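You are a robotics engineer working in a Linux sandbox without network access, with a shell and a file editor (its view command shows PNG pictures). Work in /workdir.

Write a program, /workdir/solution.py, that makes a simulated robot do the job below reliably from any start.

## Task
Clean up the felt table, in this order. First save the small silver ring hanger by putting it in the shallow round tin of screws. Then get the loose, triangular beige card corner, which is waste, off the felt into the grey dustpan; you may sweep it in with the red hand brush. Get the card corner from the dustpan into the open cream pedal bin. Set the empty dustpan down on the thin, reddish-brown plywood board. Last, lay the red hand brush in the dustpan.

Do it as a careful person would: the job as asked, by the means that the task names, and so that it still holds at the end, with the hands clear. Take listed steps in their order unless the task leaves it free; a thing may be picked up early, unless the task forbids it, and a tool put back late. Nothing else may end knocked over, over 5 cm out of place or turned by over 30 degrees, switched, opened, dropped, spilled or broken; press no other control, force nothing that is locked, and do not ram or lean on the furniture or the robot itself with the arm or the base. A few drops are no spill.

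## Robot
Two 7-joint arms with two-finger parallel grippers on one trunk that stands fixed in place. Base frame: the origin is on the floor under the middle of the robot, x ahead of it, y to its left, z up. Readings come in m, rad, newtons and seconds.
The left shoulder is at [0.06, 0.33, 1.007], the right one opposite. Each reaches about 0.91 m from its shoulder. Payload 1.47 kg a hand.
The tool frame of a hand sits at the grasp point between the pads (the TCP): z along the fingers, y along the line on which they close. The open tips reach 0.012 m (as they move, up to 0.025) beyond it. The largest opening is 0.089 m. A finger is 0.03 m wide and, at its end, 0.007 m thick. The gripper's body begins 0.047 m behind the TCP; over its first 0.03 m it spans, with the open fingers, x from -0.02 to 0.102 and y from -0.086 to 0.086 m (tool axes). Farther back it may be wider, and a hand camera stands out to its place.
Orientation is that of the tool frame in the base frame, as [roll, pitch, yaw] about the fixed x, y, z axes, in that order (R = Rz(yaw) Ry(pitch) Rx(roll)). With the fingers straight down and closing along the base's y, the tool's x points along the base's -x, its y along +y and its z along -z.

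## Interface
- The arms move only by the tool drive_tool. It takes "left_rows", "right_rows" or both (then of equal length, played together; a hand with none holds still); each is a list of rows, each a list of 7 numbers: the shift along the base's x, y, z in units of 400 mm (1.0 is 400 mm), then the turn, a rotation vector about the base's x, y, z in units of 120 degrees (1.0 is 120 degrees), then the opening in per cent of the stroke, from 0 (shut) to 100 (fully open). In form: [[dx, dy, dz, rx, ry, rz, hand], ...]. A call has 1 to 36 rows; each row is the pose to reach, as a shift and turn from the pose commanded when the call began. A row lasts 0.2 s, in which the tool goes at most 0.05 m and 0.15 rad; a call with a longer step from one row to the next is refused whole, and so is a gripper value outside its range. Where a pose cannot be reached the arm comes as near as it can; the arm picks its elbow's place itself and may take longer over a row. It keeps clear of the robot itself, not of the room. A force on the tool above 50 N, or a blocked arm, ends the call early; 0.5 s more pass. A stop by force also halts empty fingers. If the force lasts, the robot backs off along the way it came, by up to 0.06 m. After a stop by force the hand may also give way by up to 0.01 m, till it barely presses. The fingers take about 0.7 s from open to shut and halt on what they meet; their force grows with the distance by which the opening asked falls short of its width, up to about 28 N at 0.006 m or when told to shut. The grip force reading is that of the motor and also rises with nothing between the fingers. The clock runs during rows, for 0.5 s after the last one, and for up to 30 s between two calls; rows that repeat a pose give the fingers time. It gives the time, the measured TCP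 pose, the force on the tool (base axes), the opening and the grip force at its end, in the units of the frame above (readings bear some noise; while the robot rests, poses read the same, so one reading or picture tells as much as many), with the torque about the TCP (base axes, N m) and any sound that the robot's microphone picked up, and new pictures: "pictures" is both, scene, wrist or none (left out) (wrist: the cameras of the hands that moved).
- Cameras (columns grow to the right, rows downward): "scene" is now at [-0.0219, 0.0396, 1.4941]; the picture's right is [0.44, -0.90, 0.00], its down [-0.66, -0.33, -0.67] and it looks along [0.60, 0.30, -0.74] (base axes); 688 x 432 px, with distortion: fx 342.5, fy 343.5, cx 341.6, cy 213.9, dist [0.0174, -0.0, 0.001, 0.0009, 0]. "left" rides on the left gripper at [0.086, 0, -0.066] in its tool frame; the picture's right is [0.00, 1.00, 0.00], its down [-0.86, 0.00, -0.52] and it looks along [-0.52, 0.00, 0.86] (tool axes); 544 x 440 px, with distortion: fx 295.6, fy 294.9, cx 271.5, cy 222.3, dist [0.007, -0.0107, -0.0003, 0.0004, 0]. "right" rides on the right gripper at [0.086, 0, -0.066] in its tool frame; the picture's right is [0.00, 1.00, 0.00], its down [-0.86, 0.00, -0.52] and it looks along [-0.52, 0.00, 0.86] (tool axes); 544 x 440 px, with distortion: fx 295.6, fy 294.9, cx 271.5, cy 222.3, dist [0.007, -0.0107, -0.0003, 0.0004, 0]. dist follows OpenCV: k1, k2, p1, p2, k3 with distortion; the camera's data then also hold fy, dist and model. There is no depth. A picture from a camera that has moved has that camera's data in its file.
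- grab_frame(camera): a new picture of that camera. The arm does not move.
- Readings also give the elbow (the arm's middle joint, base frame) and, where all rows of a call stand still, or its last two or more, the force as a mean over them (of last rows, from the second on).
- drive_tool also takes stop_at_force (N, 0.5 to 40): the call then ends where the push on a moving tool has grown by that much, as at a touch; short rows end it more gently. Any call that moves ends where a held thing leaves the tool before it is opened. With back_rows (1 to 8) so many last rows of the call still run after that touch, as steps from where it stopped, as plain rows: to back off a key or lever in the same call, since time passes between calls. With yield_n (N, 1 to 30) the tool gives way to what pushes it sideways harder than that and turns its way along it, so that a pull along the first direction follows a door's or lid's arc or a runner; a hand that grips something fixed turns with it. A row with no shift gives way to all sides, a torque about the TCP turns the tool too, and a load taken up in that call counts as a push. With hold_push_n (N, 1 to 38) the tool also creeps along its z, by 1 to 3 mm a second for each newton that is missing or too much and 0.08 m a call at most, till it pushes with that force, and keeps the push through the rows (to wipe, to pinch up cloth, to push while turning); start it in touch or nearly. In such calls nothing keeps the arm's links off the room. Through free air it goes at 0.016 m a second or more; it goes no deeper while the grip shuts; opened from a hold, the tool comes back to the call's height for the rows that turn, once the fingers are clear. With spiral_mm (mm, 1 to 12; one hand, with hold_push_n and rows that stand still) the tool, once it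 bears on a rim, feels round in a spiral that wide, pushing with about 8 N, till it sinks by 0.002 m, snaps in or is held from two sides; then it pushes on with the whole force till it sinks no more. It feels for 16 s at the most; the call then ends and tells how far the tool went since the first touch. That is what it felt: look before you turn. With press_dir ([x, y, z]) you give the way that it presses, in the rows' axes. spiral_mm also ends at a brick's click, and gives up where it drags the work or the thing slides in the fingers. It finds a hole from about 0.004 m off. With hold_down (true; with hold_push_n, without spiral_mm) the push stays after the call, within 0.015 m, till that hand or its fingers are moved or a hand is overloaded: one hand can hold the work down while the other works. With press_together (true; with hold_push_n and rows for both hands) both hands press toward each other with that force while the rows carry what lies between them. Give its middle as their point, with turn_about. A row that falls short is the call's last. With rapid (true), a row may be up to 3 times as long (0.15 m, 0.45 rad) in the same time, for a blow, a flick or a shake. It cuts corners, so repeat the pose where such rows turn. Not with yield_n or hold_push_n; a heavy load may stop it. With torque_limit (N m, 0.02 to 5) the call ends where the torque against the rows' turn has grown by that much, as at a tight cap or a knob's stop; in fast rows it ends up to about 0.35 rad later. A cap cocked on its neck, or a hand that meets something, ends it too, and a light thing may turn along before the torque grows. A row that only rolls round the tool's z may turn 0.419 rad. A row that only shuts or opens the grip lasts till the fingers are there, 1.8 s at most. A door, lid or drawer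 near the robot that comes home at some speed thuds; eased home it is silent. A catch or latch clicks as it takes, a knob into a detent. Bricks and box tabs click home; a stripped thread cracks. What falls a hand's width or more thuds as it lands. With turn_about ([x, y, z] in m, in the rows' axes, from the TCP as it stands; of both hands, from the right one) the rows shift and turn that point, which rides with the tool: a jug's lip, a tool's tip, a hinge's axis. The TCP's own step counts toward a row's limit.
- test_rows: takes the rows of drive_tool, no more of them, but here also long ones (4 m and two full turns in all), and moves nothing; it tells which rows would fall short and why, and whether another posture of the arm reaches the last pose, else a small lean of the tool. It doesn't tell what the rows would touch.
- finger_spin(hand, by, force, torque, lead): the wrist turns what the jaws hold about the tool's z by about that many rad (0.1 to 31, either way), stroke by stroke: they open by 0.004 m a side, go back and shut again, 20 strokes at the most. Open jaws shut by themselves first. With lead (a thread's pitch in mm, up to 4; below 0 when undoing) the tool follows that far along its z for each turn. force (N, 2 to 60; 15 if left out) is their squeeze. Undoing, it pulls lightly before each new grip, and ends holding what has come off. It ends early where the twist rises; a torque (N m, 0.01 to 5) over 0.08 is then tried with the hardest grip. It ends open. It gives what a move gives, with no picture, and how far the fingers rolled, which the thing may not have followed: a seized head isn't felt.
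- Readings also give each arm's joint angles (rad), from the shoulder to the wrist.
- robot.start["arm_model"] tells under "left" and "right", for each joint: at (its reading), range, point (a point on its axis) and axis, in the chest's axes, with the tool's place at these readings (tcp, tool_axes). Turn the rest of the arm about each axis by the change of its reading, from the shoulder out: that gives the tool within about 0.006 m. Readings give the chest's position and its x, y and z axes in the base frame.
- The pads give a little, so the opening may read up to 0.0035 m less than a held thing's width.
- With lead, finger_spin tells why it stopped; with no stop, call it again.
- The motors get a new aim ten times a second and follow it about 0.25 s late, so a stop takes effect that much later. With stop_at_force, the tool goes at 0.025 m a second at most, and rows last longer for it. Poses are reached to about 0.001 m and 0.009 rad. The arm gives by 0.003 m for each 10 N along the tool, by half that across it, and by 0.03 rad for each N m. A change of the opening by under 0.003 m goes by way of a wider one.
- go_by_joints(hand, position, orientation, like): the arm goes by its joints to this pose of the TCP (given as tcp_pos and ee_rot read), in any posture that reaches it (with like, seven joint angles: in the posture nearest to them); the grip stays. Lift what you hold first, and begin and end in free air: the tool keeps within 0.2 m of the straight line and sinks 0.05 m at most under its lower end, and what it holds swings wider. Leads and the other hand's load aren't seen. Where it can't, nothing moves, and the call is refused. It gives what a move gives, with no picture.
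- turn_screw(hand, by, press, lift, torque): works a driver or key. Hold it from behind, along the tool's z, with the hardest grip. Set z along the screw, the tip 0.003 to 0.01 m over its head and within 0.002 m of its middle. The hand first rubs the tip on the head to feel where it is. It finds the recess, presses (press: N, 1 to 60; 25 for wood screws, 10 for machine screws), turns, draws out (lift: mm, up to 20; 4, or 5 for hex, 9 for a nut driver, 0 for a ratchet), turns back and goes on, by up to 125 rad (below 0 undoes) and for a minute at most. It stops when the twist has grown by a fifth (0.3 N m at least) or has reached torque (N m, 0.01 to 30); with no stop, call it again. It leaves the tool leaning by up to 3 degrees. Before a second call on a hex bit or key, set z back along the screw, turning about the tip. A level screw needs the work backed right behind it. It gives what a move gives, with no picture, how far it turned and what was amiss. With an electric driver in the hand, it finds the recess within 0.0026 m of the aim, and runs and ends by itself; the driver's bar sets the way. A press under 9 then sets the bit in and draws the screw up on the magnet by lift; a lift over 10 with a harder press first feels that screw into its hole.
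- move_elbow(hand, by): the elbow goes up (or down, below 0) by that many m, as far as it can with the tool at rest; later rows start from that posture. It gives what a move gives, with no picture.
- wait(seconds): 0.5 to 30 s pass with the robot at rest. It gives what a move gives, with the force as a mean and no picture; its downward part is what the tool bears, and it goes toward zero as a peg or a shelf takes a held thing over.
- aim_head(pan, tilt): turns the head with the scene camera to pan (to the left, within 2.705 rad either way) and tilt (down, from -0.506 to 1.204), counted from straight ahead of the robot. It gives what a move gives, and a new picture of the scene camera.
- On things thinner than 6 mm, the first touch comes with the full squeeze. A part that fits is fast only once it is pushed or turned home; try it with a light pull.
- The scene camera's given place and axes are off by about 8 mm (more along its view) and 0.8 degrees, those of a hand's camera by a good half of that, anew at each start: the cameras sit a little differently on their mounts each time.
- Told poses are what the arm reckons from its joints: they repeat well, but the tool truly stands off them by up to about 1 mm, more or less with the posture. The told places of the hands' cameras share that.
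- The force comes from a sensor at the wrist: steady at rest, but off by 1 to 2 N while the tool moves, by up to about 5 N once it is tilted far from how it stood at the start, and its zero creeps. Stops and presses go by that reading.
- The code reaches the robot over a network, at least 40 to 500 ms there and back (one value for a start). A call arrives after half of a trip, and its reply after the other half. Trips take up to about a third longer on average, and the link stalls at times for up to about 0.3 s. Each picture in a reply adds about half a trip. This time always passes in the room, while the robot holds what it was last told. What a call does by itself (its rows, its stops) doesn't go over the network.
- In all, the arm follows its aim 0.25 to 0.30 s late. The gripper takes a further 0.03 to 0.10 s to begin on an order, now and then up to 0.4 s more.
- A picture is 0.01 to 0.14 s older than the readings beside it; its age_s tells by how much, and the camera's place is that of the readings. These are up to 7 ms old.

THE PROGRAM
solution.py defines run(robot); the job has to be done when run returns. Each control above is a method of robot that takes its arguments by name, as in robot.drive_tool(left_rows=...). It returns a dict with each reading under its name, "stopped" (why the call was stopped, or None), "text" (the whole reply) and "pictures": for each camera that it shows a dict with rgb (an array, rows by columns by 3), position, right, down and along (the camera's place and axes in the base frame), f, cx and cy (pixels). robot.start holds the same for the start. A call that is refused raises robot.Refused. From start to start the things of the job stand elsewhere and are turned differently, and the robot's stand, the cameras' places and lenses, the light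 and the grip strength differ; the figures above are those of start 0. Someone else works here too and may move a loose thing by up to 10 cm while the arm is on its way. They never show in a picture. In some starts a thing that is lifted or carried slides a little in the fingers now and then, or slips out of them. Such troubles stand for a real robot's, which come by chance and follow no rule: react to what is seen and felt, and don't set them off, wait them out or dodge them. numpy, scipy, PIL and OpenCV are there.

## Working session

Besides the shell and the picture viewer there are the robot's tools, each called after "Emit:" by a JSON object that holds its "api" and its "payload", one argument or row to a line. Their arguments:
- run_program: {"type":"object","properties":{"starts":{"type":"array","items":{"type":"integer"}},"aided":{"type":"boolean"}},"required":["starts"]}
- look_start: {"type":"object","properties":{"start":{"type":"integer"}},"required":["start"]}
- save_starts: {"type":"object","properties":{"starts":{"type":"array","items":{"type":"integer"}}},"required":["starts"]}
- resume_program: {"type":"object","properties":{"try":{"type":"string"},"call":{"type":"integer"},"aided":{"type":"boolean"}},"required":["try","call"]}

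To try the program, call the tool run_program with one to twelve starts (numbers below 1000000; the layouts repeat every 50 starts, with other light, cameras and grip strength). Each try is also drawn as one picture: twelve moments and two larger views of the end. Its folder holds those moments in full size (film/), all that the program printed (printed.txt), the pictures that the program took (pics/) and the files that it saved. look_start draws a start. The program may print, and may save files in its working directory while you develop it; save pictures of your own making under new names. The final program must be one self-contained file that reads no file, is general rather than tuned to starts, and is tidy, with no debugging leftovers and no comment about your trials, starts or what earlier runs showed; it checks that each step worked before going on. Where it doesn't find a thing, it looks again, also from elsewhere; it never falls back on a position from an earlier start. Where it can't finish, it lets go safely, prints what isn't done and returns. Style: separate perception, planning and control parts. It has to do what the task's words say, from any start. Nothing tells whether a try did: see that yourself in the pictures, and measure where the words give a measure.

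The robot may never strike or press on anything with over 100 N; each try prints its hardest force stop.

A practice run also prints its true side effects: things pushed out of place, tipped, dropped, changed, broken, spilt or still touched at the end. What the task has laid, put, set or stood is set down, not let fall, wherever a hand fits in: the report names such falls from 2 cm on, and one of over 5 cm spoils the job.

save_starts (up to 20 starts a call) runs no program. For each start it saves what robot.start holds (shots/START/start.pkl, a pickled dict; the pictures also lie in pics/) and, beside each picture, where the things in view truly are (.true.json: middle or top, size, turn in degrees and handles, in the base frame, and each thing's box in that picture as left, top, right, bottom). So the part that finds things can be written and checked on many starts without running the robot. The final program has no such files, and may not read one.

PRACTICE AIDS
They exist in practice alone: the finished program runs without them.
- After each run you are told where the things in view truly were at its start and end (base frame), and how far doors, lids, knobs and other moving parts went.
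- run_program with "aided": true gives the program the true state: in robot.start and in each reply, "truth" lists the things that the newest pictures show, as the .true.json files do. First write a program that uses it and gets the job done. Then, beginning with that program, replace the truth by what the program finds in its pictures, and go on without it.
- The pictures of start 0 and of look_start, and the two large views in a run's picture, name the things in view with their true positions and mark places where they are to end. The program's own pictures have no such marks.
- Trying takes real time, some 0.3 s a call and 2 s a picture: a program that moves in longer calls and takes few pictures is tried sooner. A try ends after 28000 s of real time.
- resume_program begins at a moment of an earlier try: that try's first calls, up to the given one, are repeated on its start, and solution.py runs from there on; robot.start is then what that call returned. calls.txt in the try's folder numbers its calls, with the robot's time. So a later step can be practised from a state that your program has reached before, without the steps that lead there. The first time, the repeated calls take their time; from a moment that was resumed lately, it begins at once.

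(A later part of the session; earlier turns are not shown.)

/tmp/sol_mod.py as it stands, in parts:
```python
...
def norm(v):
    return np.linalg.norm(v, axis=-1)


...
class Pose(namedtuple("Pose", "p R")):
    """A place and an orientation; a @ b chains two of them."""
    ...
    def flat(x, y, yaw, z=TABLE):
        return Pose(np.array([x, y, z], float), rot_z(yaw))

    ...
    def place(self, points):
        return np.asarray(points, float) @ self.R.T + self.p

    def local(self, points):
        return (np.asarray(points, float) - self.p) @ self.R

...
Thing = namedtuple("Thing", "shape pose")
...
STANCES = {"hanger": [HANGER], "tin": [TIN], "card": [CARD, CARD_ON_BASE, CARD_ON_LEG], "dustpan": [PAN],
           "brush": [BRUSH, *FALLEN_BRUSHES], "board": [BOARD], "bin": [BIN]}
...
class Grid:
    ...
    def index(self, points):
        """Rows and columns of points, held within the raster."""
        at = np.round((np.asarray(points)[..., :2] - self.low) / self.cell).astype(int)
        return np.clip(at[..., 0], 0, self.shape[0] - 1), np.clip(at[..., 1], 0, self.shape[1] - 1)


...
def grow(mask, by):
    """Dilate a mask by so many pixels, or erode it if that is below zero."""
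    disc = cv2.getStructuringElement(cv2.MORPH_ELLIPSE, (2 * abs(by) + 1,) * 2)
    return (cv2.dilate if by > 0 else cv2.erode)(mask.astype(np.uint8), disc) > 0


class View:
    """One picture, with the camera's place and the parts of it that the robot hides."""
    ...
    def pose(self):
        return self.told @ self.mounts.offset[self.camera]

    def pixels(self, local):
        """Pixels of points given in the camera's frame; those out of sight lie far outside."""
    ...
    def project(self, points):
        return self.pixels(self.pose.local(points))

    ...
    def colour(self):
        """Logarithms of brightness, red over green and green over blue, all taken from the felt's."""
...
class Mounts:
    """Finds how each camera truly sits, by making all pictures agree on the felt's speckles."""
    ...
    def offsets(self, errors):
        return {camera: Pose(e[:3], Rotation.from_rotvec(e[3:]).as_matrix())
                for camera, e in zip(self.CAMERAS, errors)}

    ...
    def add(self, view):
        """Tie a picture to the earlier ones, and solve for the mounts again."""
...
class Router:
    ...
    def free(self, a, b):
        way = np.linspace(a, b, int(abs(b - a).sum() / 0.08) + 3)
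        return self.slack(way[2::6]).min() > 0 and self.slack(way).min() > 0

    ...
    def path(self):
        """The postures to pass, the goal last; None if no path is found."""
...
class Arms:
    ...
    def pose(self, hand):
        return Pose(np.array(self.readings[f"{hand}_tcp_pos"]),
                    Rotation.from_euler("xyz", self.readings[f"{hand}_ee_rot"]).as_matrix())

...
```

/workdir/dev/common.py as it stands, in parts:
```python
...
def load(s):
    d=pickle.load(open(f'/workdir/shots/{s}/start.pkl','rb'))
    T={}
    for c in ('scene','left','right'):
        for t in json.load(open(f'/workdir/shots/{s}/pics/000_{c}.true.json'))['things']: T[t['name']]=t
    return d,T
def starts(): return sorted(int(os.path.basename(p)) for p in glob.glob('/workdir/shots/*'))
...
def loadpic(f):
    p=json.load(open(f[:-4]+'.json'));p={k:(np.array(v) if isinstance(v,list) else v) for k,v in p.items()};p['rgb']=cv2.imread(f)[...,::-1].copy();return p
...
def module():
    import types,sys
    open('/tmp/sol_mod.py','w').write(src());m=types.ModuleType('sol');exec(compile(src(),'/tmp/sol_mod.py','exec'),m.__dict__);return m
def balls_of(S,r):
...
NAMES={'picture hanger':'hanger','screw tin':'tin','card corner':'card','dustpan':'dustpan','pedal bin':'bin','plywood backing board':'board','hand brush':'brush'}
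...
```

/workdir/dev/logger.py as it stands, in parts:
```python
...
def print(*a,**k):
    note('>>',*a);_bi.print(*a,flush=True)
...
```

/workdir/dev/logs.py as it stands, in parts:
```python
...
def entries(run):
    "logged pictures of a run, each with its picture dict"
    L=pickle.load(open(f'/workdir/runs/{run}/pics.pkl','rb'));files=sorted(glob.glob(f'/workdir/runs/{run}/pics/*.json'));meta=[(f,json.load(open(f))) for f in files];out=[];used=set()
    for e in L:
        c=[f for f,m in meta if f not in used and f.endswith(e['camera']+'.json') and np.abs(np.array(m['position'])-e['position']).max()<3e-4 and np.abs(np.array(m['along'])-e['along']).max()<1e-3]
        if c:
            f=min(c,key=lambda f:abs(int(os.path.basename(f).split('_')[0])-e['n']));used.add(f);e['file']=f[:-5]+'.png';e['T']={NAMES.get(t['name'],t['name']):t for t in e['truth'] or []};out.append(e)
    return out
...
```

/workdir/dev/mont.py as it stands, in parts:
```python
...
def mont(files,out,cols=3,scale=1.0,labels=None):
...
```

View /workdir/view/a.png

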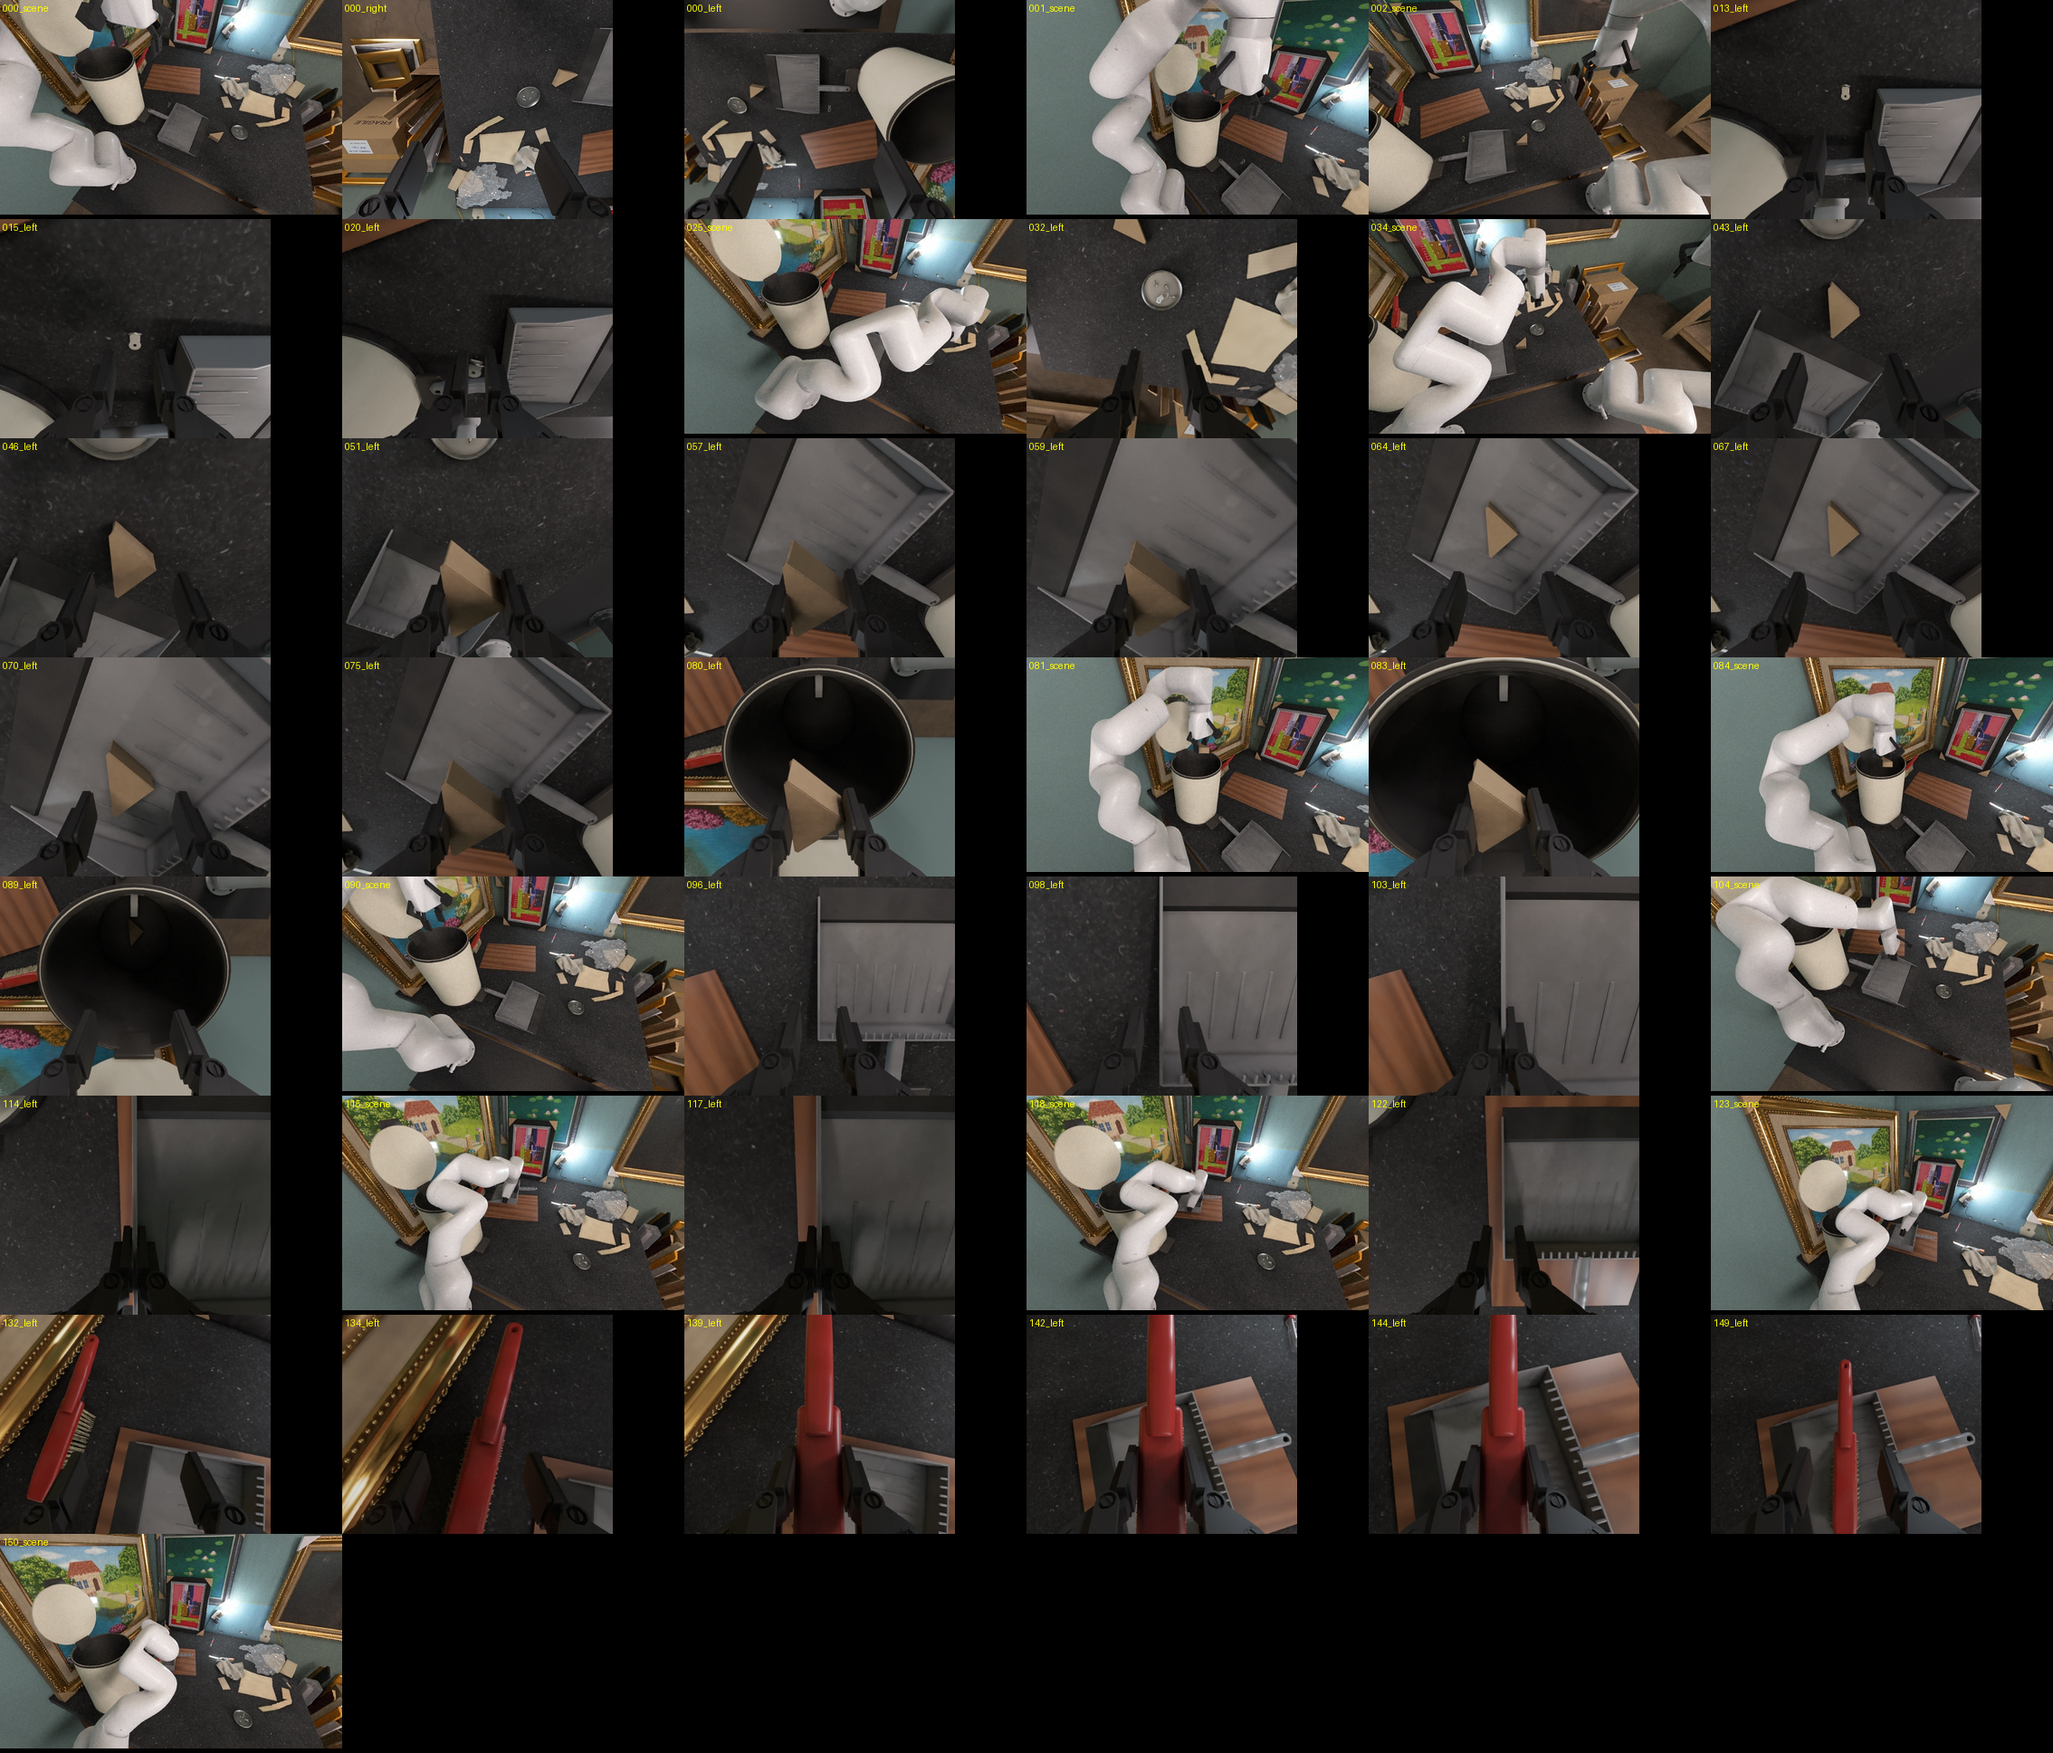

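```bash
cd /workdir/dev; cat > data.py <<'E'
import sys,time; sys.path.insert(0,'/workdir/dev')
from common import *; from logs import entries
RUNS=sorted(os.path.basename(os.path.dirname(p)) for p in glob.glob('/workdir/runs/0[1-9]*/pics.pkl') if int(p.split('/')[3][:3])>=13)
def raw(ep):
    "list of dict(camera,pic,readings,T,stage,load,tag)"
    if isinstance(ep,int):
        d,T=load(ep);T={NAMES.get(k,k):t for k,t in T.items()}
        return [dict(camera=c,pic=d['pictures'][c],readings=d,T=T,stage='survey',load=None,tag='%d %s'%(ep,c[0])) for c in ('scene','left','right')]
    out=[];known={}
    for e in entries(ep):
        known={**known,**e['T']}
        out.append(dict(camera=e['camera'],pic=loadpic(e['file']),readings=e['readings'],T=known,seen=set(e['T']),stage=e['stage'],load=e['load'],tag=ep[1:3]+'/'+ep[9:]+' '+os.path.basename(e['file'])[:5]))
    first={}
    for e in out[::-1]: first.update({k:e['T'][k] for k in e['seen']})
    for e in out: e['T']={**first,**e['T']}
    return out
def episode(S,ep):
    es=raw(ep);M=S.Mounts();f='/workdir/dev/cal/%s.npy'%ep
    for e in es: e['view']=S.View(e['camera'],e['pic'],M,balls_of(S,e['readings']))
    if os.path.exists(f): M.errors=np.load(f);M.offset=M.offsets(M.errors)
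    else:
        for e in es[:6]: M.add(e['view'])
        np.save(f,M.errors)
    return es
def true_thing(S,e,n):
    t=e['T'].get(n)
    if t is None: return None
    if n=='bin':
        l=e['T'].get('pedal bin lid')
        yaw=np.radians(t['yaw'])
    else: yaw=np.radians(t['yaw']+(135 if n=='card' else 0))
    z=t['foot_top_z'][0];z=0.8 if z<0.8015 else z
    return S.Thing(S.STANCES[n][0],S.Pose.flat(*t['centre'][:2],yaw,z))
def resting(e,n):
    t=e['T'].get(n);return t is not None and t['tilt']<6 and t['foot_top_z'][0]<0.812 and not (e['load'] and e['load'][1]==n)
if __name__=='__main__':
    S=module();os.makedirs('/workdir/dev/cal',exist_ok=True)
    for ep in starts()+RUNS:
        t=time.time();es=episode(S,ep);print(ep,len(es),'%.1f'%(time.time()-t),end=' | ',flush=True)
E
OMP_NUM_THREADS=1 timeout 500 python3 data.py
```

```text
0 3 0.5 | 1 3 0.4 | 2 3 0.5 | 3 3 0.6 | 4 3 0.5 | 5 3 0.5 | 6 3 0.5 | 7 3 0.6 | 8 3 0.5 | 9 3 0.5 | 10 3 0.6 | 11 3 0.7 | 12 3 0.6 | 13 3 0.6 | 14 3 0.5 | 15 3 0.5 | 16 3 0.5 | 17 3 0.6 | 18 3 0.5 | 19 3 0.5 | 20 3 0.5 | 21 3 0.5 | 22 3 0.4 | 23 3 0.5 | 24 3 0.5 | 25 3 0.5 | 26 3 0.4 | 27 3 0.4 | 28 3 0.5 | 29 3 0.4 | 30 3 0.4 | 31 3 0.4 | 32 3 0.4 | 33 3 0.4 | 34 3 0.4 | 35 3 0.5 | 36 3 0.5 | 37 3 0.5 | 38 3 0.5 | 39 3 0.6 | 013_start15 41 1.9 | 013_start16 47 1.7 | 013_start2 43 1.7 | 013_start22 43 1.8 | 013_start27 46 1.9 | 013_start33 43 2.0 | 013_start8 55 2.3 | 013_start9 47 2.0 | 014_start8 7 1.1 | 014_start9 7 1.3 | 015_start16 7 1.2 | 015_start17 7 1.2 | 015_start26 7 1.2 | 015_start32 7 1.1 | 015_start35 7 1.3 | 015_start38 11 1.3 | 016_start17 11 1.3 | 016_start26 11 1.3 | 016_start35 8 1.3 | 016_start8 11 1.2 | 
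```

```bash
cd /workdir/dev; cat > crops.py <<'E'
from data import *; from mont import mont
S=module();n=sys.argv[1];half=float(sys.argv[2]);px=int(sys.argv[3]);cols=int(sys.argv[4]);eps=[int(a) if a.isdigit() else a for a in sys.argv[5:]]
ims=[];lab=[]
for ep in eps:
    for e in episode(S,ep):
        if not resting(e,n): continue
        v=e['view'];th=true_thing(S,e,n);c=th.pose.place(th.shape.middle);uv=v.project(c);u,w=int(uv[0]),int(uv[1])
        if not(0<=u<v.size[1] and 0<=w<v.size[0]) or not v.free[w,u]: continue
        d=np.linalg.norm(c-v.pose.p);h=int(half*v.focal[0]/v.pose.local(c)[2])
        im=cv2.getRectSubPix(v.rgb,(2*h,2*h),(float(uv[0]),float(uv[1])));im=cv2.resize(im,(px,px),interpolation=cv2.INTER_CUBIC)
        ims.append(np.clip(255*(im/255.)**0.75,0,255).astype(np.uint8));lab.append(e['tag'][-12:]+' %.1f'%d)
mont(ims,'/workdir/view/a.png',cols,1,lab);print(len(ims))
E
OMP_NUM_THREADS=1 timeout 500 python3 crops.py hanger 0.045 90 16 $(seq 0 39)
```

```text
82
```

View /workdir/view/a.png

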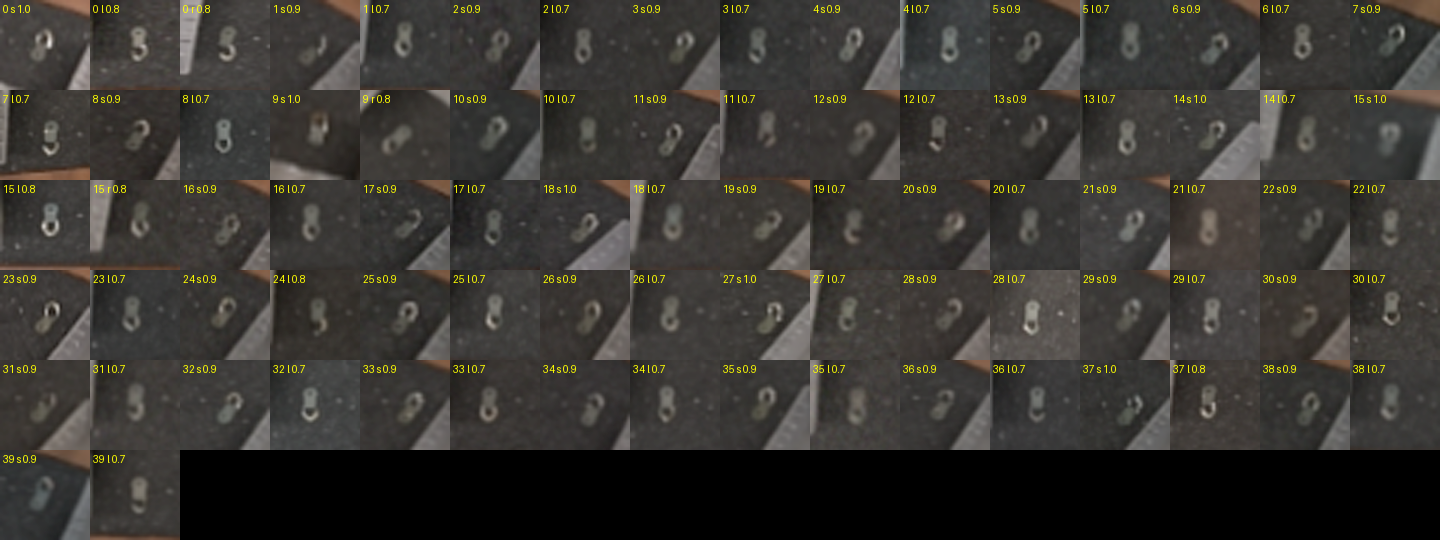

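```bash
cd /workdir/dev; R=$(ls ../runs | grep ^013_); OMP_NUM_THREADS=1 timeout 500 python3 crops.py hanger 0.05 100 16 $R; cp ../view/a.png ../view/b.png;  OMP_NUM_THREADS=1 timeout 500 python3 crops.py tin 0.075 80 20 $(seq 0 3 39) 013_start2 013_start9 013_start15 013_start27
```

```text
49
111
```

View /workdir/view/b.png

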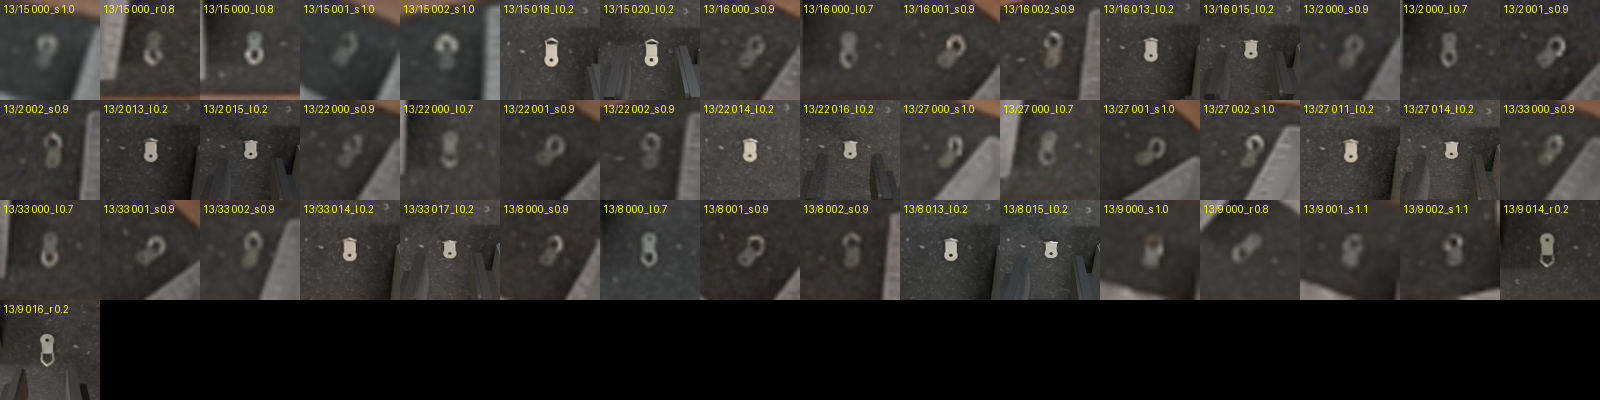

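View /workdir/view/a.png

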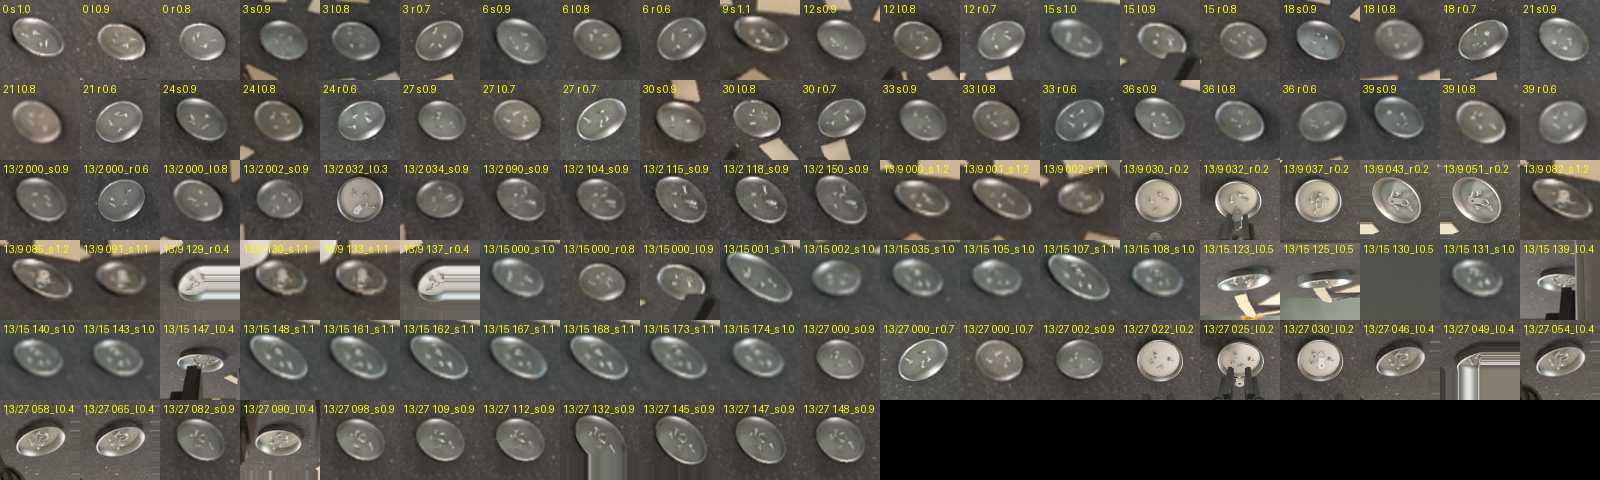

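```bash
cd /workdir/dev; cat > cstat.py <<'E'
from data import *
S=module();D={}
def paint(v,things):
    "label image: index into list of (name,colour)"
    lab=np.zeros(v.size,np.uint8);items=[]
    for n,(sh,pose) in things.items():
        for p in sh.parts:
            P=pose.place(p.points);L=v.pose.local(P)
            if L[:,2].min()<0.03 or (abs(L[:,:2])/L[:,2:]).min(0).max()>1.3: continue
            items.append((P[:,2].mean(),n,p.colour,v.pixels(L)))
    keys=[None]
    for z,n,c,uv in sorted(items,key=lambda t:t[0]):
        if (n,c) not in keys: keys.append((n,c))
        cv2.fillConvexPoly(lab,cv2.convexHull(np.round(uv).astype(np.int32)),keys.index((n,c)))
    return lab,keys
for ep in starts()+RUNS[:8]:
    for e in episode(S,ep):
        if e['load'] and e['load'][1] in('dustpan','brush'): continue
        v=e['view'];th={n:true_thing(S,e,n) for n in S.STANCES if resting(e,n)}
        if 'bin' not in th: continue
        lab,keys=paint(v,th);near=np.linalg.norm(v.pose.p[2]-0.8)<0.45
        for k,key in enumerate(keys):
            if not k: continue
            m=S.grow((lab==k)&v.free,-2)
            if m.sum()>25:
                px=v.colour[:,m].T;D.setdefault((key,near),[]).append((e['tag'],px[np.random.default_rng(0).integers(len(px),size=200)]))
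pickle.dump(D,open('/tmp/cstat.pkl','wb'))
for key in sorted(D):
    a=np.array([p for t,p in D[key]]);a=np.concatenate([a,a[...,1:2]-a[...,2:3]],-1);med=np.median(a,1)
    print('%-8s%-8s%s n%3d'%(*key[0],'near' if key[1] else 'far ',len(a)),' | '.join(' '.join('%5.2f'%x for x in np.percentile(a[...,c],[2,10,50,90,98])) for c in range(4)))
E
OMP_NUM_THREADS=1 timeout 500 python3 cstat.py
```

```text
bin     cream   far  n184  0.58  0.96  1.28  1.44  2.14 | -0.05 -0.01  0.01  0.03  0.06 |  0.01  0.05  0.08  0.12  0.15 | -0.14 -0.11 -0.07 -0.04 -0.02
bin     cream   near n 14  0.57  0.97  1.20  1.34  1.37 | -0.07 -0.07 -0.01  0.01  0.02 |  0.02  0.03  0.04  0.06  0.08 | -0.11 -0.10 -0.05 -0.03 -0.02
bin     dark    far  n190 -1.32 -0.84 -0.14  1.04  1.38 | -0.13 -0.02  0.03  0.09  0.18 | -0.05  0.01  0.08  0.17  0.49 | -0.52 -0.14 -0.06  0.02  0.09
bin     dark    near n 21 -1.17 -0.95  0.04  1.38  1.45 | -0.09 -0.02  0.01  0.06  0.10 | -0.06 -0.02  0.03  0.10  0.20 | -0.19 -0.09 -0.02  0.05  0.09
board   wood    far  n223  0.24  0.37  0.60  1.05  1.85 |  0.06  0.19  0.34  0.39  0.41 | -0.02  0.06  0.24  0.32  0.35 |  0.02  0.05  0.10  0.15  0.18
board   wood    near n 87 -0.14  0.29  0.61  1.13  1.59 |  0.05  0.22  0.34  0.39  0.42 | -0.02  0.10  0.25  0.34  0.36 | -0.01  0.03  0.08  0.14  0.17
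brush   bristle far  n103 -0.52  0.09  0.56  0.97  1.97 |  0.02  0.03  0.06  0.11  0.28 |  0.11  0.16  0.22  0.27  0.34 | -0.24 -0.20 -0.15 -0.09  0.06
brush   bristle near n 13 -0.91 -0.49  0.61  1.10  1.29 |  0.00  0.02  0.05  0.11  0.75 |  0.05  0.11  0.20  0.31  0.45 | -0.33 -0.23 -0.15 -0.04  0.57
brush   red     far  n123 -0.39 -0.05  0.19  0.81  1.62 |  0.26  0.63  0.96  1.17  1.26 | -0.05  0.01  0.10  0.25  0.35 |  0.12  0.53  0.84  1.01  1.12
brush   red     near n 22 -0.47 -0.12  0.25  0.66  1.01 |  0.07  0.54  1.02  1.18  1.31 | -0.05  0.01  0.13  0.27  0.44 | -0.03  0.44  0.89  1.04  1.17
card    card    far  n152 -0.33  0.10  0.93  1.08  1.14 |  0.05  0.11  0.14  0.16  0.19 |  0.13  0.19  0.23  0.27  0.36 | -0.22 -0.13 -0.10 -0.06 -0.03
card    card    near n 57 -0.35  0.02  0.82  0.96  1.04 |  0.03  0.08  0.13  0.15  0.17 |  0.11  0.18  0.23  0.26  0.31 | -0.18 -0.12 -0.10 -0.07 -0.05
dustpan dark    far  n192 -0.19 -0.06  0.11  0.27  1.32 | -0.05 -0.01  0.01  0.03  0.05 | -0.06 -0.02  0.01  0.03  0.05 | -0.06 -0.03 -0.00  0.03  0.07
dustpan dark    near n142 -0.30 -0.10  0.14  0.88  1.22 | -0.02 -0.00  0.02  0.04  0.17 | -0.04 -0.02  0.01  0.05  0.24 | -0.10 -0.04  0.00  0.04  0.06
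dustpan grey    far  n223  0.16  0.52  0.73  0.93  1.84 | -0.06 -0.02 -0.00  0.02  0.04 | -0.07 -0.04 -0.01  0.01  0.03 | -0.04 -0.02  0.01  0.04  0.06
dustpan grey    near n151 -0.16  0.24  0.76  1.23  1.47 | -0.11 -0.04 -0.00  0.03  0.13 | -0.10 -0.05 -0.00  0.02  0.19 | -0.10 -0.03  0.00  0.03  0.05
hanger  steel   far  n 50 -0.28 -0.11  0.34  0.63  0.78 | -0.07 -0.05 -0.02  0.02  0.05 | -0.01  0.01  0.04  0.08  0.11 | -0.14 -0.10 -0.06 -0.03  0.01
hanger  steel   near n 16 -0.26 -0.05  1.26  1.40  1.50 | -0.06 -0.01  0.01  0.03  0.07 | -0.02  0.02  0.06  0.09  0.13 | -0.11 -0.07 -0.05 -0.02  0.03
tin     steel   far  n194 -0.03  0.33  0.57  0.91  1.32 | -0.10 -0.07 -0.03 -0.00  0.02 | -0.04 -0.01  0.04  0.07  0.09 | -0.13 -0.11 -0.07 -0.02  0.00
tin     steel   near n 53 -0.82 -0.29  0.72  1.14  1.30 | -0.11 -0.07 -0.00  0.03  0.06 | -0.06 -0.03  0.05  0.08  0.12 | -0.13 -0.09 -0.05 -0.00  0.02
```

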